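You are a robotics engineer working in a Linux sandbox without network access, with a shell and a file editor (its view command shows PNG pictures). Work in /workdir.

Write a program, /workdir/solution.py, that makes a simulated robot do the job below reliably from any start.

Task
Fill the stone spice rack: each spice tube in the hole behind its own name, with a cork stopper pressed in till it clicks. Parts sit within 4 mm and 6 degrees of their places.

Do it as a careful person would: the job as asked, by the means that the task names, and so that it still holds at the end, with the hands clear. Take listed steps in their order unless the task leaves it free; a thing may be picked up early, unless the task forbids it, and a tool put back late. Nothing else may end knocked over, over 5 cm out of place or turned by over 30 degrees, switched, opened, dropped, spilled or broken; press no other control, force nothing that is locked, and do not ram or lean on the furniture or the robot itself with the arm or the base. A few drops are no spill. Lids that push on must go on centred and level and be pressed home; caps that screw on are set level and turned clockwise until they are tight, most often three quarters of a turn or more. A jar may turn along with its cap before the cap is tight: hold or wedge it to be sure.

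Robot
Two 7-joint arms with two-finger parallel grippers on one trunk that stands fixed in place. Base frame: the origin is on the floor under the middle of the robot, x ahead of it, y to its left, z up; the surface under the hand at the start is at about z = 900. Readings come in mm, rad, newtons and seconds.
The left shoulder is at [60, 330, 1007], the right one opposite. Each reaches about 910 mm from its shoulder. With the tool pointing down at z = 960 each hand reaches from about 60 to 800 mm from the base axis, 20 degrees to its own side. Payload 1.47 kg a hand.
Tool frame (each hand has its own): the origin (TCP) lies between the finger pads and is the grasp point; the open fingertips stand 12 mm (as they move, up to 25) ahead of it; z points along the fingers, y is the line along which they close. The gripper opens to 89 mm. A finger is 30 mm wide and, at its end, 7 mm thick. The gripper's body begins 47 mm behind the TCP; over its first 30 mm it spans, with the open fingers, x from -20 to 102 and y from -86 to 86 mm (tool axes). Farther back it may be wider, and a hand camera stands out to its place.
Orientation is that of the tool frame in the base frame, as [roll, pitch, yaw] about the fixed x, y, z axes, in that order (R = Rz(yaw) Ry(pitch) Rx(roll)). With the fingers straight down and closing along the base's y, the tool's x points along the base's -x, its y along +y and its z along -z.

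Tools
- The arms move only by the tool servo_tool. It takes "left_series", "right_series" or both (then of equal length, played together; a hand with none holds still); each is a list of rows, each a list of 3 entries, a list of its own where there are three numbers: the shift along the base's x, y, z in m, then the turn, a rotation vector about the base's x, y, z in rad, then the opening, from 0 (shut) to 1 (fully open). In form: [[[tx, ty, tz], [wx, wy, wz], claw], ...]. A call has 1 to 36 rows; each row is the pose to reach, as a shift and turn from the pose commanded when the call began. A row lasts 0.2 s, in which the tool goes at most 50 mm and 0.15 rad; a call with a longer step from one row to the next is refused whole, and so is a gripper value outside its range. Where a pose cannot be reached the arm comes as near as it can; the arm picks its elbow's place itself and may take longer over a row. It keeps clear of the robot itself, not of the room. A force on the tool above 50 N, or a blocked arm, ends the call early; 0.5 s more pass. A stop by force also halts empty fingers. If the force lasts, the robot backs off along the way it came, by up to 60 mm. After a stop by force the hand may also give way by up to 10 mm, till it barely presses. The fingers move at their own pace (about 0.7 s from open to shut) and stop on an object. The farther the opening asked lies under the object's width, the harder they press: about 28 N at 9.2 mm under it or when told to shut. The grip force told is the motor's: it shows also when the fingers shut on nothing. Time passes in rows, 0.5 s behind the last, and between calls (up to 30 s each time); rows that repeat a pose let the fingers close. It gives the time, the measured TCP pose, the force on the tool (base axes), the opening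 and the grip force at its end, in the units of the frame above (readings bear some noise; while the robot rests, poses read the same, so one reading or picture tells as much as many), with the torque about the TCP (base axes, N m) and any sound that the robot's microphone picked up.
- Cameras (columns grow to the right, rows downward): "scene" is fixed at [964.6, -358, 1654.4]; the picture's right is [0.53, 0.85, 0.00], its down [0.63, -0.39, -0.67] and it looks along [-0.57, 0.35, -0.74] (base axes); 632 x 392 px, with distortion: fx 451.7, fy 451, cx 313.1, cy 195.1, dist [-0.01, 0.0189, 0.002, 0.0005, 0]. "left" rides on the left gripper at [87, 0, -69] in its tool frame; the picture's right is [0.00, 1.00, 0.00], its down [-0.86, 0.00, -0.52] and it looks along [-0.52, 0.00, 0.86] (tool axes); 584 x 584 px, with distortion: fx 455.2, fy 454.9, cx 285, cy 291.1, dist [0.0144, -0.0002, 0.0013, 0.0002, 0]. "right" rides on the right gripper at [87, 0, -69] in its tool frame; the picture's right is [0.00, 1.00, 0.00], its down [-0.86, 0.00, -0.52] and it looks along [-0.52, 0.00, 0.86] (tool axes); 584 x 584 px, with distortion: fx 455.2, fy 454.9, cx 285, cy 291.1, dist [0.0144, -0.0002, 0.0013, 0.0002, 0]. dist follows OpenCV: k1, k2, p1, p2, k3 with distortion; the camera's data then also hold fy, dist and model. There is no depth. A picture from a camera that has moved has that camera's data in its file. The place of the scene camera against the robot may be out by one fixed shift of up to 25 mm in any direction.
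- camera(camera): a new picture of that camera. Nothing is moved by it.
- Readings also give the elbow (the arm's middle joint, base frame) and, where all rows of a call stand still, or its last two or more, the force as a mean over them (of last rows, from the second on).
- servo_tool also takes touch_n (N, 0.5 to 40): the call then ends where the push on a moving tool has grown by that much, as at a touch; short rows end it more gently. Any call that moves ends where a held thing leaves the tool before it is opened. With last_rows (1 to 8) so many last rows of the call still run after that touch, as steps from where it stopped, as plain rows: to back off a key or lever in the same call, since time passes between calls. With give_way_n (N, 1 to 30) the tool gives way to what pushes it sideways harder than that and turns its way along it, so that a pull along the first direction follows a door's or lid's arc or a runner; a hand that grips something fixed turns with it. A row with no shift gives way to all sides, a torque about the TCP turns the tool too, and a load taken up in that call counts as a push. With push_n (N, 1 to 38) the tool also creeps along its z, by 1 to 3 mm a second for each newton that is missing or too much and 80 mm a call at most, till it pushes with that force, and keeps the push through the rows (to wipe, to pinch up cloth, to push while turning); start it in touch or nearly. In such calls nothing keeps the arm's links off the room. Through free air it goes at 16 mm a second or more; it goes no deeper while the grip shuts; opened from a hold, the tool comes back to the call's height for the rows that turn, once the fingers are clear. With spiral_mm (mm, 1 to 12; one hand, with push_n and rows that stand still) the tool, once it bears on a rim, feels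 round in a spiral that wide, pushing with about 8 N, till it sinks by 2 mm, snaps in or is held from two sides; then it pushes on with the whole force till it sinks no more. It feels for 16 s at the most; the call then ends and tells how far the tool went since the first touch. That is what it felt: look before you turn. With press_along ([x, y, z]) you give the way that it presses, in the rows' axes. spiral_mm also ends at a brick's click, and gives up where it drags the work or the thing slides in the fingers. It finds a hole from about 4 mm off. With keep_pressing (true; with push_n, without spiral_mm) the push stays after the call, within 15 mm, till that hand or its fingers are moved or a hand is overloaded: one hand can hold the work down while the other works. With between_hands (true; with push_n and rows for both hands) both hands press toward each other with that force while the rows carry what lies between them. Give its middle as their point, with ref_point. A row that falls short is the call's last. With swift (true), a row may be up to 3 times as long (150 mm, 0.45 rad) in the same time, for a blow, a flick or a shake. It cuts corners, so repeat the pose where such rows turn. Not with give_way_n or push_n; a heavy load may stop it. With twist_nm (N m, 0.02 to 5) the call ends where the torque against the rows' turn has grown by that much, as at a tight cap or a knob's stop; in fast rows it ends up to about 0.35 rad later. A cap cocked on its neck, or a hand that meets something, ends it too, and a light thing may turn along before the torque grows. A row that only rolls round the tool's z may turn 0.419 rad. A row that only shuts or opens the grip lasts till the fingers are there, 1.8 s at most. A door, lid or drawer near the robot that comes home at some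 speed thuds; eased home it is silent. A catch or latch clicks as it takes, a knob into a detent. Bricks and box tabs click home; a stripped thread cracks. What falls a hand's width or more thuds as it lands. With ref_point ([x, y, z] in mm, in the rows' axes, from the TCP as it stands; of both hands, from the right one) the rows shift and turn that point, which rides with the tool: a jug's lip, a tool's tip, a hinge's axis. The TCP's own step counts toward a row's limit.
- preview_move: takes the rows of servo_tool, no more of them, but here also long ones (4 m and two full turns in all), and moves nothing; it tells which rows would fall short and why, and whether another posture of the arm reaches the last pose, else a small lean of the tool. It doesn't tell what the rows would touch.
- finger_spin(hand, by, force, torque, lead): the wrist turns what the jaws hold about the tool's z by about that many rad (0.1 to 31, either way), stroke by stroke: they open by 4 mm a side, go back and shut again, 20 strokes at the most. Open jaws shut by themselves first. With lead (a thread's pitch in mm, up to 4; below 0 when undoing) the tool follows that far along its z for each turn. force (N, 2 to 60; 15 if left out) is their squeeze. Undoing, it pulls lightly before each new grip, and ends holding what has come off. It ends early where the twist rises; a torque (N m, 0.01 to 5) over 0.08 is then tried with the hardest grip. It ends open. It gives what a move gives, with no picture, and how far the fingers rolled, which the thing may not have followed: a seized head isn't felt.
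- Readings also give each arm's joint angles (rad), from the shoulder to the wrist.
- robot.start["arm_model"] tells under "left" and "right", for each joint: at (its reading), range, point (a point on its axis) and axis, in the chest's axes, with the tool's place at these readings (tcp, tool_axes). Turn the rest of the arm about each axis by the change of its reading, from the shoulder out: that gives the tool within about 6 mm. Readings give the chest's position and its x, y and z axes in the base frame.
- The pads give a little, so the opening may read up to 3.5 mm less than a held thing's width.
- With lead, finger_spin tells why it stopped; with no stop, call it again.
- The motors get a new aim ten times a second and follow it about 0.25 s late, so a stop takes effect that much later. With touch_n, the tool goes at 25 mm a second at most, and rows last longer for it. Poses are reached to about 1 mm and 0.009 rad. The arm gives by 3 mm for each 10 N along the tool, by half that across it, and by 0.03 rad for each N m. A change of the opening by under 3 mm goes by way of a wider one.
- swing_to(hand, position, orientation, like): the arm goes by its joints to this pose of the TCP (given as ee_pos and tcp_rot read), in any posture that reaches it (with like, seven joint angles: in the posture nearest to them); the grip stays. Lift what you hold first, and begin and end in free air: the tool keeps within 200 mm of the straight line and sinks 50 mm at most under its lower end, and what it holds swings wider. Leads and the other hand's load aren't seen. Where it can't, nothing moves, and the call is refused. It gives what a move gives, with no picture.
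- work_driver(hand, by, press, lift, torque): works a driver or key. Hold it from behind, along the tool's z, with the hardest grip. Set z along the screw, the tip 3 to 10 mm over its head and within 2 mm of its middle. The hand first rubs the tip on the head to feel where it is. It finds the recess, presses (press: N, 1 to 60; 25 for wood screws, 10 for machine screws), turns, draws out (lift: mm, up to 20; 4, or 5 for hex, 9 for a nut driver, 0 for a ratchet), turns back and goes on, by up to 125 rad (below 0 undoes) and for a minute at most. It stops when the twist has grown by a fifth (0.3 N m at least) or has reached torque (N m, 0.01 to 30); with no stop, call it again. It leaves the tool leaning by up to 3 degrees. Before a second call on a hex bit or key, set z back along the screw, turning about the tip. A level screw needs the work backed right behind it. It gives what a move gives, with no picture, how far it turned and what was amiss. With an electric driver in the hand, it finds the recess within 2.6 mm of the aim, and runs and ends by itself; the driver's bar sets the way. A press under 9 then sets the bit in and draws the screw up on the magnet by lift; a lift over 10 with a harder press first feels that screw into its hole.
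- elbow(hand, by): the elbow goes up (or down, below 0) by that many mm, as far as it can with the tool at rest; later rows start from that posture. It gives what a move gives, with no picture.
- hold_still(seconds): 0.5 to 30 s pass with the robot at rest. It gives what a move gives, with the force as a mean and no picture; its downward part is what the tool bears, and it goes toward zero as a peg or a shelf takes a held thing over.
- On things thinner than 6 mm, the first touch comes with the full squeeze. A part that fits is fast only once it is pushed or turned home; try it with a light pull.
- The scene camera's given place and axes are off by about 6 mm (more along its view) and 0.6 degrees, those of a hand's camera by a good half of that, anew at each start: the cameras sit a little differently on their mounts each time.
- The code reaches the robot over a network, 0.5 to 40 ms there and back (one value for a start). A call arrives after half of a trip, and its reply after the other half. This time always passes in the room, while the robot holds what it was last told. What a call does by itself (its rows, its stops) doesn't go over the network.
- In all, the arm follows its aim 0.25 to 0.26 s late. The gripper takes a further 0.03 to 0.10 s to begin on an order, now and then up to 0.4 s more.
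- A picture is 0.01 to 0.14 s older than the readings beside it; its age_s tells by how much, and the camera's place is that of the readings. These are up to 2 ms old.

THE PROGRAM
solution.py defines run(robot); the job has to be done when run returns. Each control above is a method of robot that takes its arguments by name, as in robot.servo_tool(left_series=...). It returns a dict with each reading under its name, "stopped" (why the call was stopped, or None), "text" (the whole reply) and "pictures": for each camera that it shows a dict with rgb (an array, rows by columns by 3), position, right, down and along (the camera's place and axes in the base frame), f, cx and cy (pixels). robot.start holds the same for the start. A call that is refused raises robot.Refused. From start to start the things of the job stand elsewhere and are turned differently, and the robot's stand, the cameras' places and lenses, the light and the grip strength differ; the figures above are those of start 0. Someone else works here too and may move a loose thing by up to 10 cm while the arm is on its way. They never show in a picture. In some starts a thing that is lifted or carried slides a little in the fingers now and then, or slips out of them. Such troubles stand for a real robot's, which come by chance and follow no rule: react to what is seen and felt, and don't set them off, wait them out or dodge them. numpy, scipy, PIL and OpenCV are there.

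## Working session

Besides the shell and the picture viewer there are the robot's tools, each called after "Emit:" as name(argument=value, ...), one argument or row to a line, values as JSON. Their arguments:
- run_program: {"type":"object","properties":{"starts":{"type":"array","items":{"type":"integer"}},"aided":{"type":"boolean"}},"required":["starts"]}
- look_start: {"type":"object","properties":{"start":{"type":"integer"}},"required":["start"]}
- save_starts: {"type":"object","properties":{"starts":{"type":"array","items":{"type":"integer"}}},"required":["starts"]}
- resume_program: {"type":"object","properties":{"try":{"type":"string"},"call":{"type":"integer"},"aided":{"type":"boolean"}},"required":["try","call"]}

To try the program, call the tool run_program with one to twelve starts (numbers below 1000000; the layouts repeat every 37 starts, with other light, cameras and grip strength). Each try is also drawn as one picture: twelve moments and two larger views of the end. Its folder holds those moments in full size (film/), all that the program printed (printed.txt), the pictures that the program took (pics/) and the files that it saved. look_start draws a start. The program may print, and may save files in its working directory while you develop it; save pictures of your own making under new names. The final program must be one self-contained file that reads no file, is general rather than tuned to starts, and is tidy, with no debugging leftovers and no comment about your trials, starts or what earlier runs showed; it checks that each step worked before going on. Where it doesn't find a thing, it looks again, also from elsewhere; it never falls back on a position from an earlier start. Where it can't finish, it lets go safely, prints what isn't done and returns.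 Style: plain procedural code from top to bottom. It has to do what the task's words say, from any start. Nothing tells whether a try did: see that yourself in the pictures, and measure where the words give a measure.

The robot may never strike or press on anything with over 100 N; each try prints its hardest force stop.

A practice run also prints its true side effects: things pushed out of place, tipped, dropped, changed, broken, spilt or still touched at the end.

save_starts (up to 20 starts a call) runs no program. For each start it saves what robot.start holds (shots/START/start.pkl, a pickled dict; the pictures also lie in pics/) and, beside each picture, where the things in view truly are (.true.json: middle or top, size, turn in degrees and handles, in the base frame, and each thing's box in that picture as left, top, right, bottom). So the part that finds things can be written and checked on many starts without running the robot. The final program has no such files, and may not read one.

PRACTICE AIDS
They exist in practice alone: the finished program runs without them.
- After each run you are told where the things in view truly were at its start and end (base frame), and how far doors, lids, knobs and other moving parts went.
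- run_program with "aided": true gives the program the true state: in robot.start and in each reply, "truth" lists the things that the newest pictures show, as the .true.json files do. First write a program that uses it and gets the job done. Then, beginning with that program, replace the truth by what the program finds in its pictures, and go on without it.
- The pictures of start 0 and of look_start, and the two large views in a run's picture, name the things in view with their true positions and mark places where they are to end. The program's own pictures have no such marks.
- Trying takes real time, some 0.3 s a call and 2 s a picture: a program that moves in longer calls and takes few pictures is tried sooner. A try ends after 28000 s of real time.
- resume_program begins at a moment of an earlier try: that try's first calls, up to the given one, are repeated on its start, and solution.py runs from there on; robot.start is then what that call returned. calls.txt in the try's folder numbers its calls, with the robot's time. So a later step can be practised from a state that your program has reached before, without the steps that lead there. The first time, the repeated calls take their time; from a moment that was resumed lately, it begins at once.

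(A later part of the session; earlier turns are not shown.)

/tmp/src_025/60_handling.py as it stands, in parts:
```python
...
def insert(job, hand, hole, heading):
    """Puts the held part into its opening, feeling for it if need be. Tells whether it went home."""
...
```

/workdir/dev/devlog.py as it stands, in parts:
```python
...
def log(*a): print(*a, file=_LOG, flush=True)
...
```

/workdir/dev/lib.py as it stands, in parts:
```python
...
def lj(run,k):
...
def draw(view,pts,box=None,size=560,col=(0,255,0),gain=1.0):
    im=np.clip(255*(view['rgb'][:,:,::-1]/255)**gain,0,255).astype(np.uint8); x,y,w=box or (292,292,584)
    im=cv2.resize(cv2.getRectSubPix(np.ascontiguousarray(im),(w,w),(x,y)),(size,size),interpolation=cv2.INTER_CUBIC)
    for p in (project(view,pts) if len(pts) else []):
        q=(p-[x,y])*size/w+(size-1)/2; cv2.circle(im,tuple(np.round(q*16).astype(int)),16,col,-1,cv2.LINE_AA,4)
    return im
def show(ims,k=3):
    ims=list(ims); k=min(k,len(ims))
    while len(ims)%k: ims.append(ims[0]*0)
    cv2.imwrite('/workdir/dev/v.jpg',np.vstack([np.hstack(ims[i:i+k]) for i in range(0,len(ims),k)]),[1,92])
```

```bash
cd /workdir; n=$(grep -n "^DROPPED" runs/025_start489/log.txt | head -1 | cut -d: -f1); tail -n +$n runs/025_start489/log.txt | grep -v "^find_rack\|^spot_tube\|^TRUTH\|^looks_like\|^check_rack" | sed -E 's/ +/ /g' | cut -c1-330 | head -70
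```

```text
DROPPED allspice [ 513.4 -105.6 1200.1]
SETBACK a part slipped out of the fingers
 #195 t218.6 servo l [ 532.4 -77.8 1211.2] [-43.8 17.4] F [0.5, 0.4, 0.2] g 0.0 el [ 275 193 1156] q [ 0.67 0.9 -0.59 -0.03 0.63 1.96 -0.06] 
 #196 t219.5 servo l [ 566.7 -59.6 1220.2] [-39.1 21.8] F [0.8, -0.4, 0.8] g 0.0 el [ 290 211 1152] q [ 0.6 0.92 -0.58 -0.06 0.62 1.9 -0.03] 
 #197 t220.6 servo l [ 635.2 -25.9 1240.3] [-32. 30.8] F [-1.1, 0.0, 0.1] g 0.0 el [ 303 232 1148] q [ 0.5 0.92 -0.65 -0.05 0.68 1.72 -0.01] 
 #198 t221.4 servo l [ 635. -25.9 1240.5] [-32. 30.8] F [-0.3, 0.2, 0.2] g 0.0 el [ 302 232 1150] q [ 0.5 0.92 -0.65 -0.05 0.68 1.72 -0.01] 
 PIC 27 left cpu 26
 #200 t224.5 servo l [ 635.7 -24.8 1240.4] [-31.8 30.8] F [0.8, 0.6, -0.3] g 0.0 el [ 305 232 1152] q [ 0.5 0.92 -0.65 -0.05 0.68 1.72 -0.01] ['left hand out of reach, approached as far as the arm can: row 1 (row 1: joint 4 at its end (1 is at the shoulder); short by 42.0 mm and 0.017 rad)']
 #201 t225.2 servo l [ 635.3 -24. 1239.8] [-31.8 30.8] F [0.2, 0.0, -0.1] g 0.0 el [ 305 236 1146] q [ 0.49 0.93 -0.64 -0.07 0.68 1.72 -0.01] ['left hand out of reach, approached as far as the arm can: row 1 (row 1: joint 4 at its end (1 is at the shoulder); short by 38.0 mm and 0.017 rad)']
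 #202 t226.0 servo l [ 633.8 -23.2 1239.8] [-31.8 30.3] F [0.8, 1.2, 0.7] g 0.0 el [ 304 234 1154] q [ 0.5 0.92 -0.64 -0.05 0.68 1.73 -0.01] ['left hand out of reach, approached as far as the arm can: row 1 (row 1: joint 4 at its end (1 is at the shoulder); short by 38.0 mm and 0.017 rad)']
 #203 t226.8 servo l [ 633.4 -22.1 1240.6] [-32. 30.4] F [-0.5, 0.4, 1.0] g 0.0 el [ 303 233 1150] q [ 0.49 0.93 -0.64 -0.06 0.68 1.74 -0.01] ['left hand out of reach, approached as far as the arm can: row 1 (row 1: joint 4 at its end (1 is at the shoulder); short by 36.0 mm and 0.017 rad)']
 #204 t227.5 servo l [ 632.1 -20.4 1240.4] [-32. 30.4] F [0.2, -0.6, -0.2] g 0.0 el [ 303 237 1148] q [ 0.48 0.93 -0.64 -0.08 0.68 1.74 -0.01] ['left hand out of reach, approached as far as the arm can: row 1 (row 1: joint 4 at its end (1 is at the shoulder); short by 37.0 mm and 0.017 rad)']
 #205 t228.2 servo l [ 631.4 -19.2 1241. ] [-31.9 29.8] F [-0.8, 2.0, 0.4] g 0.0 el [ 301 238 1151] q [ 0.49 0.92 -0.64 -0.06 0.68 1.74 -0.02] ['left hand out of reach, approached as far as the arm can: row 1 (row 1: joint 4 at its end (1 is at the shoulder); short by 37.0 mm and 0.017 rad)']
SETBACK the left hand was held up on its way
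 #206 t229.2 servo l [ 635.6 -24.5 1240.7] [-31.4 30.9] F [-0.7, -0.2, -0.2] g 0.0 el [ 305 232 1147] q [ 0.5 0.93 -0.64 -0.05 0.68 1.72 -0. ] 
 #207 t230.1 servo l [ 635.6 -24.5 1240.7] [-31.4 30.9] F [0.3, -0.1, 0.0] g 0.0 el [ 305 232 1147] q [ 0.5 0.93 -0.64 -0.05 0.68 1.72 -0. ] 
 PIC 28 left cpu 27
 #209 t232.0 servo l [ 635.6 -24.6 1240.7] [-31.4 30.9] F [0.2, -0.1, 0.5] g 0.0 el [ 305 232 1147] q [ 0.5 0.93 -0.64 -0.05 0.68 1.72 -0. ] ['left hand out of reach, approached as far as the arm can: row 1 (row 1: joint 4 at its end (1 is at the shoulder); short by 40.0 mm and 0.017 rad)']
 #210 t232.7 servo l [ 634.9 -24.1 1240.7] [-31.4 30.9] F [-0.1, 0.2, -0.4] g 0.0 el [ 305 232 1149] q [ 0.5 0.93 -0.64 -0.06 0.68 1.72 -0. ] ['left hand out of reach, approached as far as the arm can: row 1 (row 1: joint 4 at its end (1 is at the shoulder); short by 37.0 mm and 0.017 rad)']
 #211 t233.4 servo l [ 634. -23.6 1240.4] [-31.4 30.9] F [0.8, -0.2, 0.7] g 0.0 el [ 304 235 1148] q [ 0.49 0.93 -0.64 -0.08 0.68 1.73 0. ] ['left hand out of reach, approached as far as the arm can: row 1 (row 1: joint 4 at its end (1 is at the shoulder); short by 37.0 mm and 0.017 rad)']
 #212 t234.1 servo l [ 632.8 -21.4 1241.7] [-31.4 30.3] F [0.2, 0.2, 0.9] g 0.0 el [ 302 232 1152] q [ 0.5 0.92 -0.64 -0.06 0.68 1.74 -0. ] ['left hand out of reach, approached as far as the arm can: row 1 (row 1: joint 4 at its end (1 is at the shoulder); short by 38.0 mm and 0.017 rad)']
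 #213 t234.8 servo l [ 631.9 -21.1 1241.5] [-31.4 30.3] F [-0.4, -0.6, 0.7] g 0.0 el [ 304 235 1148] q [ 0.49 0.92 -0.64 -0.07 0.68 1.74 -0. ] ['left hand out of reach, approached as far as the arm can: row 1 (row 1: joint 4 at its end (1 is at the shoulder); short by 37.0 mm and 0.017 rad)']
 #214 t235.6 servo l [ 630.9 -19.3 1241. ] [-30.9 29.9] F [-0.7, -0.7, -0.7] g 0.0 el [ 302 238 1152] q [ 0.49 0.92 -0.7 -0.06 0.73 1.75 0. ] ['left hand out of reach, approached as far as the arm can: row 1 (row 1: joint 4 at its end (1 is at the shoulder); short by 37.0 mm and 0.017 rad)']
SETBACK the left hand was held up on its way
 #215 t236.4 servo l [ 636. -24. 1240.6] [-32. 30.8] F [-0.3, -0.4, -0.3] g 0.0 el [ 302 238 1151] q [ 0.49 0.92 -0.69 -0.05 0.73 1.72 -0.01] 
 #216 t237.9 servo l [ 635.9 -24. 1240.7] [-32. 30.9] F [-0.5, 0.1, -0.1] g 0.0 el [ 302 238 1151] q [ 0.49 0.92 -0.69 -0.05 0.73 1.72 -0.01] 
 PIC 29 left cpu 29
 #218 t241.0 servo l [ 635.9 -24. 1240.7] [-32. 30.9] F [0.3, -0.2, 0.2] g 0.0 el [ 302 238 1151] q [ 0.49 0.92 -0.69 -0.05 0.73 1.72 -0.01] ['left hand out of reach, approached as far as the arm can: row 1 (row 1: joint 4 at its end (1 is at the shoulder); short by 42.0 mm and 0.017 rad)']
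 #219 t241.7 servo l [ 635. -22.2 1240.7] [-32. 30.9] F [-0.6, 0.0, -0.6] g 0.0 el [ 305 239 1149] q [ 0.48 0.93 -0.69 -0.08 0.74 1.73 -0.01] ['left hand out of reach, approached as far as the arm can: row 1 (row 1: joint 4 at its end (1 is at the shoulder); short by 38.0 mm and 0.017 rad)']
 #220 t242.4 servo l [ 633.8 -21.6 1240.5] [-31.4 30.3] F [0.5, 0.3, 0.4] g 0.0 el [ 304 237 1154] q [ 0.49 0.92 -0.7 -0.05 0.73 1.73 -0.01] ['left hand out of reach, approached as far as the arm can: row 1 (row 1: joint 4 at its end (1 is at the shoulder); short by 36.0 mm and 0.017 rad)']
 #221 t243.1 servo l [ 632.9 -19.8 1241.7] [-31.4 30.3] F [-0.5, -0.5, 0.2] g 0.0 el [ 303 242 1152] q [ 0.48 0.92 -0.69 -0.07 0.73 1.74 -0. ] ['left hand out of reach, approached as far as the arm can: row 1 (row 1: joint 4 at its end (1 is at the shoulder); short by 39.0 mm and 0.017 rad)']
 #222 t244.0 servo l [ 631.4 -19.1 1241.9] [-31.4 29.9] F [-0.4, -0.1, 0.1] g 0.0 el [ 303 238 1156] q [ 0.49 0.92 -0.69 -0.05 0.73 1.74 -0.01] ['left hand out of reach, approached as far as the arm can: row 1 (row 1: joint 4 at its end (1 is at the shoulder); short by 37.0 mm and 0.017 rad)']
 #223 t244.7 servo l [ 631.2 -17.3 1241.4] [-31.4 29.9] F [0.1, -0.3, 0.4] g 0.0 el [ 303 241 1154] q [ 0.48 0.92 -0.69 -0.06 0.73 1.75 -0.01] ['left hand out of reach, approached as far as the arm can: row 1 (row 1: joint 4 at its end (1 is at the shoulder); short by 36.0 mm and 0.017 rad)']
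SETBACK the left hand was held up on its way
 #224 t245.6 servo l [ 635.1 -25.5 1240.2] [-31.4 30.8] F [-0.2, 0.4, 0.4] g 0.0 el [ 305 233 1152] q [ 0.5 0.92 -0.7 -0.05 0.72 1.72 -0. ] 
 #225 t246.3 servo l [ 635.2 -25.4 1240. ] [-31.4 30.8] F [-0.4, 0.5, -0.2] g 0.0 el [ 305 233 1152] q [ 0.5 0.92 -0.7 -0.05 0.72 1.72 -0. ] 
 PIC 30 left cpu 30
 #227 t248.6 servo l [ 635.2 -24.2 1240.2] [-31.3 30.8] F [-0.5, -0.6, -0.6] g 0.0 el [ 305 236 1149] q [ 0.49 0.93 -0.7 -0.06 0.72 1.72 -0. ] ['left hand out of reach, approached as far as the arm can: row 1 (row 1: joint 4 at its end (1 is at the shoulder); short by 39.0 mm and 0.017 rad)']
 #228 t249.6 servo l [ 634.3 -22.7 1240. ] [-31.4 30.5] F [0.7, 0.3, -0.1] g 0.0 el [ 305 237 1152] q [ 0.49 0.92 -0.69 -0.06 0.72 1.73 -0. ] ['left hand out of reach, approached as far as the arm can: row 1 (row 1: joint 4 at its end (1 is at the shoulder); short by 38.0 mm and 0.017 rad)']
 #229 t250.3 servo l [ 633.3 -21.9 1239.7] [-31.4 30.4] F [-0.4, -0.6, 0.7] g 0.0 el [ 306 238 1149] q [ 0.49 0.93 -0.69 -0.07 0.72 1.74 -0. ] ['left hand out of reach, approached as far as the arm can: row 1 (row 1: joint 4 at its end (1 is at the shoulder); short by 36.0 mm and 0.017 rad)']
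 #230 t251.0 servo l [ 632.9 -20.6 1240.7] [-31.4 29.9] F [0.4, 0.1, 0.5] g 0.0 el [ 300 239 1153] q [ 0.5 0.91 -0.7 -0.04 0.72 1.74 -0.01] ['left hand out of reach, approached as far as the arm can: row 1 (row 1: joint 4 at its end (1 is at the shoulder); short by 37.0 mm and 0.017 rad)']
 #231 t251.7 servo l [ 631.3 -19.4 1240.9] [-31.4 29.9] F [0.0, 0.2, -0.3] g 0.0 el [ 304 241 1157] q [ 0.48 0.92 -0.74 -0.06 0.78 1.75 -0.01] ['left hand out of reach, approached as far as the arm can: row 1 (row 1: joint 4 at its end (1 is at the shoulder); short by 37.0 mm and 0.017 rad)']
 #232 t252.4 servo l [ 630.9 -18.1 1240.9] [-31.5 30. ] F [-0.6, 0.0, -0.1] g 0.0 el [ 301 243 1150] q [ 0.48 0.92 -0.74 -0.07 0.78 1.75 -0. ] ['left hand out of reach, approached as far as the arm can: row 1 (row 1: joint 4 at its end (1 is at the shoulder); short by 37.0 mm and 0.017 rad)']
SETBACK the left hand was held up on its way
 #233 t253.3 servo l [ 634.5 -24.9 1240.1] [-31.5 30.8] F [0.1, 0.6, 0.0] g 0.0 el [ 301 242 1150] q [ 0.49 0.92 -0.74 -0.06 0.77 1.72 -0. ] 
 #234 t254.1 servo l [ 634.4 -24.9 1240.3] [-31.5 30.8] F [0.1, 0.1, -0.2] g 0.0 el [ 304 240 1153] q [ 0.49 0.92 -0.74 -0.06 0.77 1.72 -0. ] 
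 PIC 31 left cpu 32
 #236 t256.6 servo l [ 633.5 -23.4 1240.5] [-31.5 30.8] F [1.0, 0.0, -0.5] g 0.0 el [ 307 241 1148] q [ 0.48 0.93 -0.73 -0.08 0.77 1.73 0. ] ['left hand out of reach, approached as far as the arm can: row 1 (row 1: joint 4 at its end (1 is at the shoulder); short by 37.0 mm and 0.017 rad)']
 #237 t257.3 servo l [ 632.7 -22.2 1240.7] [-31.5 30.3] F [0.1, 0.0, 0.4] g 0.0 el [ 305 240 1154] q [ 0.49 0.92 -0.74 -0.06 0.77 1.74 -0.01] ['left hand out of reach, approached as far as the arm can: row 1 (row 1: joint 4 at its end (1 is at the shoulder); short by 37.0 mm and 0.017 rad)']
 #238 t258.0 servo l [ 631.6 -21.5 1240.7] [-31.5 30.3] F [-0.6, 0.4, -0.4] g 0.0 el [ 304 243 1151] q [ 0.49 0.92 -0.74 -0.07 0.77 1.74 -0. ] ['left hand out of reach, approached as far as the arm can: row 1 (row 1: joint 4 at its end (1 is at the shoulder); short by 37.0 mm and 0.017 rad)']
 #239 t258.7 servo l [ 631.7 -20.3 1240.7] [-31.5 30.3] F [0.5, 0.6, 0.3] g 0.0 el [ 306 245 1150] q [ 0.48 0.92 -0.73 -0.08 0.77 1.74 -0. ] ['left hand out of reach, approached as far as the arm can: row 1 (row 1: joint 4 at its end (1 is at the shoulder); short by 37.0 mm and 0.017 rad)']
 #240 t259.4 servo l [ 629.9 -19.1 1241.9] [-31.5 29.7] F [-0.4, -0.1, 0.6] g 0.0 el [ 302 241 1155] q [ 0.49 0.91 -0.74 -0.06 0.77 1.75 -0.01] ['left hand out of reach, approached as far as the arm can: row 1 (row 1: joint 4 at its end (1 is at the shoulder); short by 36.0 mm and 0.017 rad)']
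 #241 t260.1 servo l [ 629.7 -18. 1241.7] [-31.5 29.7] F [-0.2, -0.1, 0.2] g 0.0 el [ 303 241 1154] q [ 0.48 0.92 -0.73 -0.07 0.77 1.75 -0.01] ['left hand out of reach, approached as far as the arm can: row 1 (row 1: joint 4 at its end (1 is at the shoulder); short by 36.0 mm and 0.017 rad)']
SETBACK the left hand was held up on its way
 #242 t260.8 servo l [ 629.1 -16.2 1242.2] [-31. 29.2] F [0.5, -0.2, 0.4] g 0.0 el [ 301 238 1157] q [ 0.49 0.9 -0.74 -0.04 0.76 1.76 -0.01] ['left hand out of reach, approached as far as the arm can: row 1 (row 1: joint 4 at its end (1 is at the shoulder); short by 41.0 mm and 0.052 rad)']
 #243 t261.5 servo l [ 628.5 -14.2 1242.4] [-31. 29.2] F [0.8, -0.3, -0.1] g 0.0 el [ 301 242 1157] q [ 0.48 0.91 -0.73 -0.06 0.77 1.76 -0. ] ['left hand out of reach, approached as far as the arm can: row 1 (row 1: joint 4 at its end (1 is at the shoulder); short by 41.0 mm and 0.052 rad)']
 #244 t262.2 servo l [ 628.1 -11.9 1242.6] [-30.4 29.2] F [0.2, -0.2, 0.0] g 0.0 el [ 304 245 1156] q [ 0.47 0.91 -0.76 -0.07 0.8 1.77 0. ] ['left hand out of reach, approached as far as the arm can: row 1 (row 1: joint 4 at its end (1 is at the shoulder); short by 40.0 mm and 0.052 rad)']
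 #245 t262.9 servo l [ 628. -10.6 1243.1] [-30.4 29.2] F [-0.5, 0.0, 0.4] g 0.0 el [ 306 248 1157] q [ 0.47 0.91 -0.76 -0.08 0.8 1.78 0. ] ['left hand out of reach, approached as far as the arm can: row 1 (row 1: joint 4 at its end (1 is at the shoulder); short by 40.0 mm and 0.052 rad)']
 #246 t263.7 servo l [ 627.2 -8. 1243.4] [-30. 28.7] F [0.1, -0.7, -0.3] g 0.0 el [ 303 246 1159] q [ 0.48 0.9 -0.76 -0.06 0.79 1.78 0. ] ['left hand out of reach, approached as far as the arm can: row 1 (row 1: joint 4 at its end (1 is at the shoulder); short by 47.0 mm and 0.07 rad)']
 #247 t264.4 servo r [ 479.8 -449.9 1200.5] [-0.1 31.1] F [-0.2, 0.2, -0.4] g 32.2 el [ -27 -294 1292] q [-0.36 -0.49 -0. 2.04 0.21 1.09 -0.41] 
```

```bash
cd /workdir && grep "#1[89][0-9] " runs/025_start489/log.txt | sed -E 's/ F \[[^]]*\]//; s/ +/ /g' | cut -c1-260 | head -16; python - <<'E'
import re,glob,numpy as np
for d in sorted(glob.glob('/workdir/runs/0[12][0-9]*')):
  for hh in 'lr':
    R=[]
    try: f=open(d+'/log.txt')
    except: continue
    for l in f:
        m=re.match(r'  #(\d+) t([\d.]+) (\w+) '+hh+r' .*?(\[[^]]*\]) (\[[^]]*\]) F .* g ([\d.]+) el \[([^]]*)\] q \[([^]]*)\](.*)',l)
        if m: R.append((int(m[1]),float(m[8].split()[3])))
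    if R and min(r[1] for r in R)<0.55: print(d[14:],hh,min(r[1] for r in R),sum(r[1]<0.55 for r in R),[r[0] for r in R if r[1]<0.55][:6])
E
```

```text
 #180 t200.6 servo l {'touch_n': 4} [ 570.4 107.3 1057. ] [-122.3 12.8] g 35.9 el [ 193 279 1269] q [ 0.36 0.33 -0.05 1.37 0.23 1.51 -1.84] 
 #182 t203.7 servo l {'touch_n': 4} [ 570.4 107.3 1003.4] [-122.3 12.8] g 35.9 el [ 190 285 1268] q [ 0.36 0.32 -0.04 1.52 0.23 1.36 -1.87] 
 #183 t204.8 servo l [ 570.8 107.7 1003.8] [-122. 13.1] g 26.4 el [ 194 286 1269] q [ 0.35 0.32 -0.04 1.52 0.24 1.36 -1.87] 
 #185 t206.4 servo l [ 570.3 107.1 1092.9] [-122. 13.1] g 26.4 el [ 201 281 1264] q [ 0.34 0.35 -0.03 1.24 0.23 1.62 -1.82] 
 #186 t207.3 servo l [ 569.7 108.7 1140. ] [-122. 13.1] g 26.4 el [ 216 278 1254] q [ 0.32 0.41 -0.02 1. 0.23 1.78 -1.78] 
 #187 t208.2 servo l [ 557.3 59.8 1141. ] [-108.6 12.9] g 26.4 el [ 200 276 1263] q [ 0.41 0.35 -0.02 1.11 0.23 1.66 -1.48] 
 #188 t209.3 servo l [ 544.3 15.5 1140.8] [-94.7 13.5] g 26.4 el [ 186 261 1268] q [ 0.5 0.32 -0.02 1.17 0.22 1.56 -1.16] 
 #189 t210.4 servo l [ 526.5 -54.8 1139.8] [-74.5 12.9] g 26.4 el [ 180 239 1265] q [ 0.65 0.35 -0.02 1.14 0.15 1.47 -0.67] 
 #190 t211.7 servo l [ 508. -125. 1139.9] [-54.1 13. ] g 26.4 el [ 182 197 1248] q [ 0.85 0.47 -0.11 0.98 0.1 1.47 -0.19] 
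 #191 t212.7 servo l [ 499.4 -150.6 1139.5] [-47.4 13. ] g 26.4 el [ 187 181 1231] q [ 0.9 0.55 -0.12 0.86 0.07 1.51 -0.03] 
 #192 t214.0 servo l [ 514.1 -107.5 1169.4] [-47.5 12.8] g 44.6 el [ 190 197 1238] q [ 0.83 0.5 -0.13 0.84 0.09 1.58 -0.09] ['heard: thud']
 #193 t216.3 servo l [ 513.4 -105.6 1200.3] [-47.8 13.5] g 0.0 el [ 226 172 1195] q [ 0.9 0.74 -0.64 0.36 0.52 1.86 -0.17] 
 #194 t217.2 servo l [ 513.4 -105.6 1200.1] [-47.6 13.3] g 0.0 el [ 226 172 1195] q [ 0.9 0.74 -0.64 0.37 0.52 1.86 -0.17] 
 #195 t218.6 servo l [ 532.4 -77.8 1211.2] [-43.8 17.4] g 0.0 el [ 275 193 1156] q [ 0.67 0.9 -0.59 -0.03 0.63 1.96 -0.06] 
 #196 t219.5 servo l [ 566.7 -59.6 1220.2] [-39.1 21.8] g 0.0 el [ 290 211 1152] q [ 0.6 0.92 -0.58 -0.06 0.62 1.9 -0.03] 
 #197 t220.6 servo l [ 635.2 -25.9 1240.3] [-32. 30.8] g 0.0 el [ 303 232 1148] q [ 0.5 0.92 -0.65 -0.05 0.68 1.72 -0.01] 
013_start40 l 0.4 3 [106, 107, 108]
013_start46 r 0.3 6 [186, 187, 188, 189, 190, 191]
013_start50 l 0.4 6 [132, 133, 134, 145, 146, 147]
013_start50 r 0.3 6 [95, 96, 97, 107, 108, 109]
013_start57 l 0.4 6 [118, 119, 120, 140, 141, 142]
013_start57 r 0.4 3 [69, 70, 71]
014_start100 r 0.4 1 [433]
015_start109 l 0.4 3 [521, 522, 523]
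015_start109 r 0.4 2 [480, 481]
017_start198 l 0.3 3 [453, 454, 455]
018_start304 l 0.3 6 [527, 528, 529, 530, 531, 532]
018_start306 r 0.3 15 [422, 423, 424, 425, 426, 427]
018_start308 l 0.3 7 [270, 271, 272, 273, 279, 304]
018_start312 r 0.4 1 [406]
018_start314 r 0.3 8 [489, 604, 605, 606, 607, 643]
018_start318 r 0.3 3 [634, 635, 636]
022_start447 l 0.37 3 [177, 178, 179]
022_start451 l 0.51 3 [180, 181, 182]
022_start452 l 0.39 2 [186, 187]
022_start457 l 0.28 2 [179, 180]
022_start457 r 0.35 2 [441, 442]
022_start471 l 0.37 3 [538, 539, 540]
022_start471 r 0.42 25 [736, 737, 746, 747, 748, 749]
025_start484 l 0.37 2 [197, 198]
025_start489 l -0.08 49 [193, 194, 195, 196, 197, 198]
025_start494 l 0.48 3 [176, 177, 178]
```

```bash
cd /workdir && for r in 494 496; do echo == $r; grep -n "^FALLEN\|^SETBACK\|^plan\|^DROPPED\|^pot" runs/025_start$r/log.txt | sed -E 's/ +/ /g' | cut -c1-150 | awk '/DROPPED/{p=1} p' | grep -v "None\]" ; done
```

```text
== 494
267:DROPPED allspice [ 551.8 -87. 1176.9]
268:SETBACK a part slipped out of the fingers
429:FALLEN allspice [ 671.99 -132.87 913.5 ] [-0.61 -0.79 0. ] ('allspice tube', [668.0, -140.0, 931.0], 154.0, 69)
430:plan [3.23, 'right', 0.92, 0.94, -1.57]
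816:SETBACK a part is no longer where it was
954:FALLEN allspice [ 517.31 -113.01 913.5 ] [-0.18 0.98 0. ] ('allspice tube', [517.0, -113.0, 914.0], -168.0, 90)
955:plan [0.15, 'left', -1.39, 0.31, 0.0]
1016:FALLEN allspice [ 528.53 -109.03 913.5 ] [-0.95 0.32 0. ] ('allspice tube', [530.0, -110.0, 913.0], -109.0, 90)
1017:plan [1.95, 'left', -0.33, 0.94, -1.57]
1091:FALLEN cork [ 536.18 -270.53 913.5 ] [ 0. 0. -1.] ('cork stopper', [536.0, -271.0, 913.0], 55.0, 180)
1092:plan [1.47, 'right', 0.66, -0.42, 1.4]
1157:FALLEN cork [ 530.48 -210.71 913.72] [ 0.95 -0.04 0.3 ] ('cork stopper', [528.0, -210.0, 915.0], -101.0, 90)
1158:plan [1.29, 'right', -0.04, -0.26, 1.27]
1211:FALLEN cork [ 533.32 -196.27 913.5 ] [0. 0. 1.] ('cork stopper', [533.0, -197.0, 913.0], -140.0, 0)
1289:DROPPED cork [ 527. -432.9 1072.5]
1290:SETBACK a part slipped out of the fingers
1396:pot [1015. -227.5 900. ]
1500:FALLEN cork [748.37 -17.28 915. ] [-0.39 -0.92 0. ] ('ginger tube', [738.0, -56.0, 963.0], -101.0, 0)
1693:DROPPED cork [ 615.3 -264.4 1073.9]
1694:SETBACK a part slipped out of the fingers
1738:FALLEN cork [760.29 -22.37 915. ] [-0.39 -0.92 0. ] ('ginger tube', [739.0, -55.0, 963.0], -101.0, 0)
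1875:SETBACK a part is no longer where it was
1989:FALLEN cork [638.22 30.16 915. ] [-0.4 -0.92 0. ] ('cardamom tube', [622.0, -4.0, 963.0], -145.0, 0)
1990:plan [7.3, 'left', -1.98, 0.99, 0.0]
2017:SETBACK the fingers did not close on the part
2074:FALLEN cork [ 612.09 -257.12 913.5 ] [0. 0. 1.] ('cork stopper', [611.0, -258.0, 913.0], -135.0, 0)
2129:SETBACK a part is missing
2217:pot [575. 297.5 900. ]
2264:FALLEN cork [684.91 12.44 915. ] [-0.37 -0.93 0. ] ('orange peel tube', [660.0, -21.0, 963.0], 175.0, 0)
2265:SETBACK a part is missing
2326:SETBACK a part is no longer where it was
2439:FALLEN cork [637.25 30.58 915. ] [-0.4 -0.91 0. ] ('cardamom tube', [622.0, -4.0, 963.0], -145.0, 0)
2440:SETBACK a part is missing
2504:SETBACK the right hand was held up on its way
2659:FALLEN cork [682.59 12.74 915. ] [-0.39 -0.92 0. ] ('orange peel tube', [660.0, -21.0, 963.0], 175.0, 0)
2660:SETBACK a part is missing
== 496
282:DROPPED cloves [ 525.9 -28. 1195. ]
283:SETBACK a part slipped out of the fingers
437:FALLEN cloves [620.34 -21. 913.5 ] [0.81 0.59 0. ] ('cloves tube', [622.0, -20.0, 913.0], 126.0, 90)
787:DROPPED cork [ 541. -143. 1029.5]
788:SETBACK a part slipped out of the fingers
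926:FALLEN cloves [620.21 -20.95 913.5 ] [0.8 0.6 0. ] ('cloves tube', [622.0, -20.0, 913.0], 126.0, 90)
1005:FALLEN cork [ 614.46 -170.85 913.5 ] [ 0. 0. -1.] ('cork stopper', [616.0, -171.0, 913.0], 168.0, 180)
1006:plan [1.64, 'right', 0.59, 0.99, -1.4]
1074:FALLEN cork [707.61 -84.3 913.72] [0.21 0.93 0.3 ] ('cork stopper', [708.0, -84.0, 914.0], -24.0, 73)
1075:plan [0.65, 'right', 1.35, 0.37, 0.0]
1131:FALLEN cork [ 616.87 -211.04 913.72] [0.69 0.66 0.3 ] ('cork stopper', [618.0, -211.0, 914.0], -58.0, 73)
1132:plan [1.56, 'right', 0.76, -0.26, 1.27]
1157:pot [1062.5 -127.5 900. ]
1182:FALLEN cork [708.02 -70.4 913.5 ] [0. 0. 1.] ('cork stopper', [709.0, -70.0, 913.0], -100.0, 0)
1365:DROPPED cork [ 578.9 -294.8 1070.5]
1366:SETBACK a part slipped out of the fingers
1509:FALLEN cloves [620.06 -21.16 913.5 ] [0.81 0.59 0. ] ('cloves tube', [622.0, -20.0, 913.0], 126.0, 90)
1542:FALLEN cork [ 582.67 -298.13 913.5 ] [0. 0. 1.] ('cork stopper', [584.0, -298.0, 913.0], -58.0, 0)
1658:SETBACK a part is missing
1811:FALLEN cloves [619.53 -21.37 913.5 ] [0.82 0.58 0. ] ('cloves tube', [622.0, -20.0, 913.0], 126.0, 90)
1812:SETBACK a part is missing
1949:FALLEN cloves [620.21 -20.87 913.5 ] [0.81 0.59 0. ] ('cloves tube', [622.0, -20.0, 913.0], 126.0, 90)
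1950:SETBACK a part is missing
2087:FALLEN cloves [619.42 -21.68 913.5 ] [0.81 0.59 0. ] ('cloves tube', [622.0, -20.0, 913.0], 126.0, 90)
2088:SETBACK a part is missing
2225:FALLEN cloves [620.14 -21.16 913.5 ] [0.81 0.59 0. ] ('cloves tube', [622.0, -20.0, 913.0], 126.0, 90)
2226:SETBACK a part is missing
2366:FALLEN cloves [619.92 -21.11 913.5 ] [0.81 0.59 0. ] ('cloves tube', [622.0, -20.0, 913.0], 126.0, 90)
2367:SETBACK a part is missing
```

```bash
cd /workdir && cat > /tmp/t12.py <<'E'
import sys; sys.path.insert(0,'/workdir/dev')
from lib import *
import re
def pic_before(run,line):
    L=open(f'/workdir/runs/{run}/log.txt').read().split('\n')[:line]
    return [int(l.split()[1]) for l in L if l.startswith('  PIC')][-1]
if __name__=='__main__':
  ims=[]
  for run,line in (('025_start494',1500),('025_start494',1989),('025_start496',1811)):
    k=pic_before(run,line); print(run,k)
    for kk in (k-1,k):
        job,hand,view=lj(run,kk); ims.append(draw(view,[],size=500))
  show([ims[i] for i in (0,2,4,1,3,5)],3)
E
python /tmp/t12.py
```

```text
025_start494 128
025_start494 177
025_start496 173
```

View /workdir/dev/v.jpg

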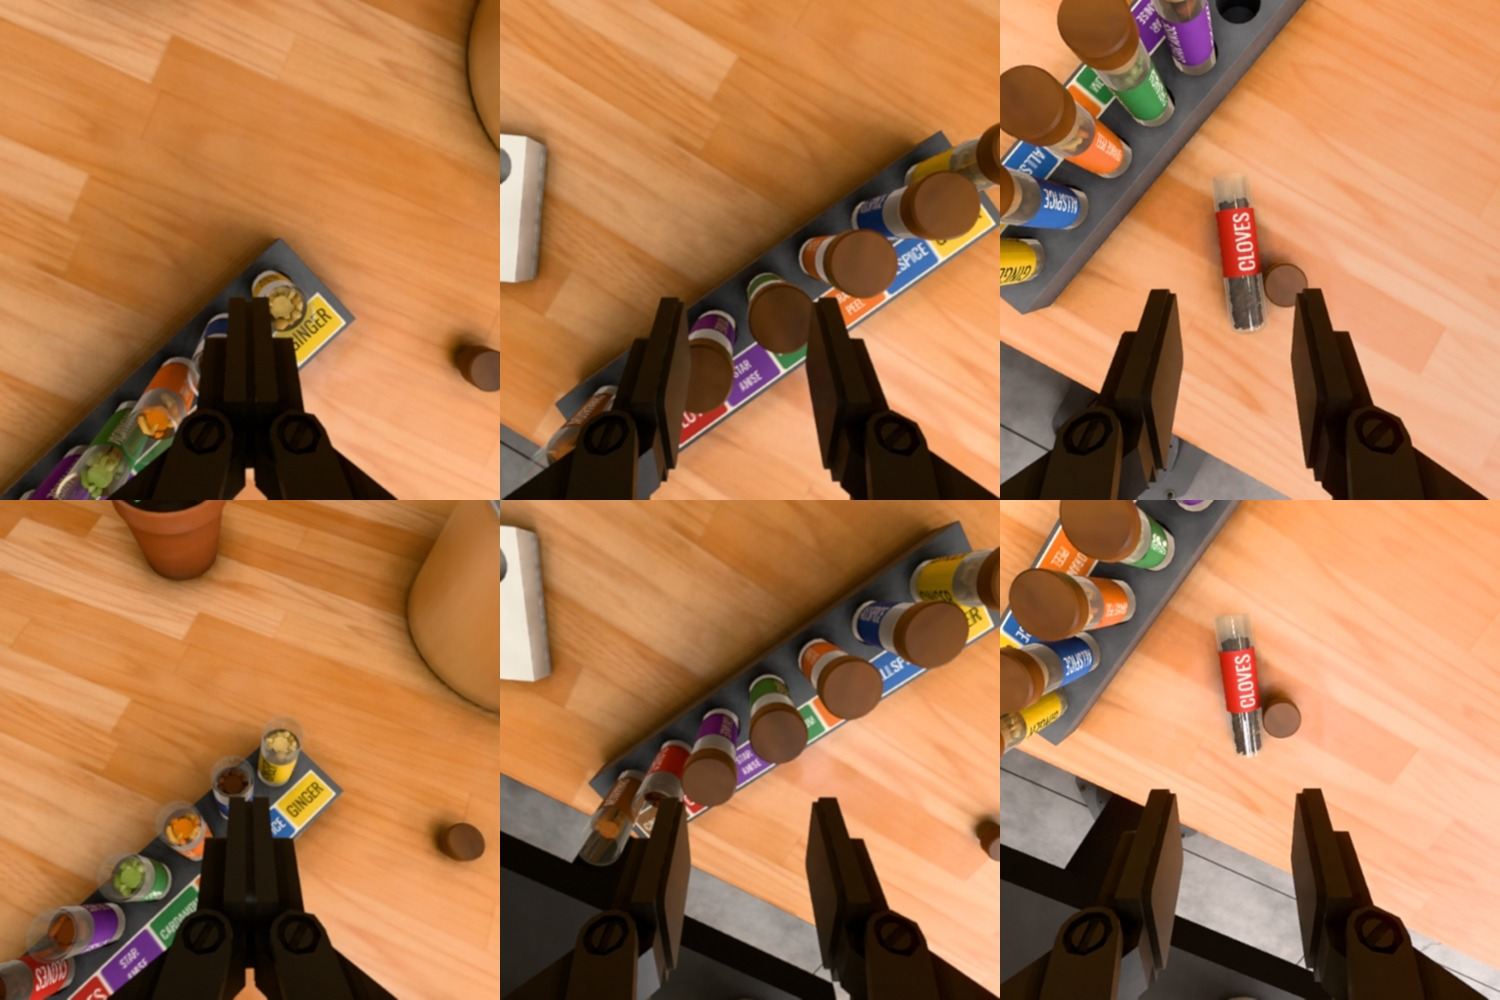

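```bash
cd /workdir && python - <<'E'
import glob,re,numpy as np
rows=[]
for d in sorted(glob.glob('runs/02[125]*')+glob.glob('runs/018*')):
    L=open(d+'/log.txt').read().split('\n')
    for i,l in enumerate(L):
        if l.startswith('FALLEN cork'):
            fits=[x.split() for x in L[i-10:i] if x.startswith('fit_resting')]
            best=max(fits,key=lambda f:float(f[1])+float(f[2]))
            m=re.match(r"FALLEN cork \[([^]]*)\] \[[^]]*\] \('([^']*)', \[([^]]*)\]",l)
            if not m: continue
            p=np.array(m[1].split(),float); t=np.array(m[3].split(','),float)
            rows.append((np.linalg.norm(p-t)<8,float(best[2]),float(best[1]),d[5:],best[-1][:4]))
rows.sort()
print([r[1:] for r in rows if not r[0]]); print([r[1:3] for r in rows if r[0]][:25], sum(r[0] for r in rows))
E
```

```text
[(0.65, 0.47, '018_start302', '1.57'), (0.65, 0.48, '018_start302', '1.57'), (0.67, 0.56, '025_start494', '1.57'), (0.71, 0.58, '025_start494', '1.57'), (0.74, 0.47, '018_start302', '1.57'), (0.8, 0.53, '025_start494', '1.57'), (0.83, 0.51, '025_start494', '1.57'), (0.83, 0.53, '025_start494', '1.57'), (0.87, 0.59, '022_start451', '1.57'), (0.96, 0.51, '025_start494', '1.57')]
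[(0.34, 0.76), (0.36, 0.76), (0.37, 0.76), (0.37, 0.77), (0.37, 0.81), (0.39, 0.76), (0.39, 0.78), (0.39, 0.85), (0.4, 0.73), (0.4, 0.77), (0.4, 0.79), (0.4, 0.8), (0.4, 0.81), (0.41, 0.76), (0.41, 0.78), (0.41, 0.83), (0.42, 0.7), (0.42, 0.72), (0.42, 0.74), (0.42, 0.74), (0.42, 0.75), (0.42, 0.77), (0.42, 0.86), (0.43, 0.62), (0.43, 0.74)] 208
```

```bash
cd /workdir && python - <<'E'
import glob,re,numpy as np
rows=[]
for d in sorted(glob.glob('runs/02[125]*')+glob.glob('runs/018*')):
    L=open(d+'/log.txt').read().split('\n')
    for i,l in enumerate(L):
        if l.startswith('FALLEN cork'):
            fits=[x.split() for x in L[i-10:i] if x.startswith('fit_resting')]
            best=max(fits,key=lambda f:float(f[1])+float(f[2]))
            m=re.match(r"FALLEN cork \[([^]]*)\] \[[^]]*\] \('([^']*)', \[([^]]*)\]",l)
            if not m: continue
            p=np.array(m[1].split(),float); t=np.array(m[3].split(','),float)
            rows.append((float(best[1]),float(best[2]),bool(np.linalg.norm(p-t)<8),d[5:],best[-1][:4]))
rows.sort()
for r in rows[:30]: print(*r)
E
grep -n "def off_rack" -A6 src/20_rack.py
```

```text
0.47 0.65 False 018_start302 1.57
0.47 0.74 False 018_start302 1.57
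0.48 0.65 False 018_start302 1.57
0.51 0.83 False 025_start494 1.57
0.51 0.96 False 025_start494 1.57
0.53 0.8 False 025_start494 1.57
0.53 0.83 False 025_start494 1.57
0.56 0.67 False 025_start494 1.57
0.58 0.71 False 025_start494 1.57
0.58 0.74 True 022_start454 3.14
0.59 0.87 False 022_start451 1.57
0.62 0.43 True 025_start503 1.57
0.62 0.74 True 018_start312 0.0
0.68 0.62 True 025_start494 3.14
0.69 0.5 True 018_start312 1.27
0.69 0.58 True 022_start463 3.14
0.69 0.82 True 025_start505 3.14
0.7 0.42 True 018_start310 1.27
0.7 0.45 True 018_start312 1.27
0.7 0.8 True 025_start511 3.14
0.71 0.45 True 025_start508 1.57
0.71 0.54 True 018_start308 3.14
0.72 0.42 True 022_start448 1.57
0.72 0.45 True 018_start312 1.27
0.72 0.47 True 025_start511 1.27
0.72 0.5 True 018_start310 1.27
0.72 0.51 True 018_start310 1.27
0.72 0.53 True 018_start314 3.14
0.73 0.4 True 025_start508 1.27
0.73 0.44 True 025_start505 1.57
10:def off_rack(pose, place):
11-    """How far a place lies outside the rack as seen from above."""
12-    local = (place - at_height(pose, 0)) @ np.transpose([flat(pose[2]), flat(pose[2] + np.pi / 2)])
13-    return np.linalg.norm(np.maximum(np.abs(local) - RACK_HALF, 0))
14-
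15-
16-def hole_place(pose, hole, z=RACK_TOP):
```

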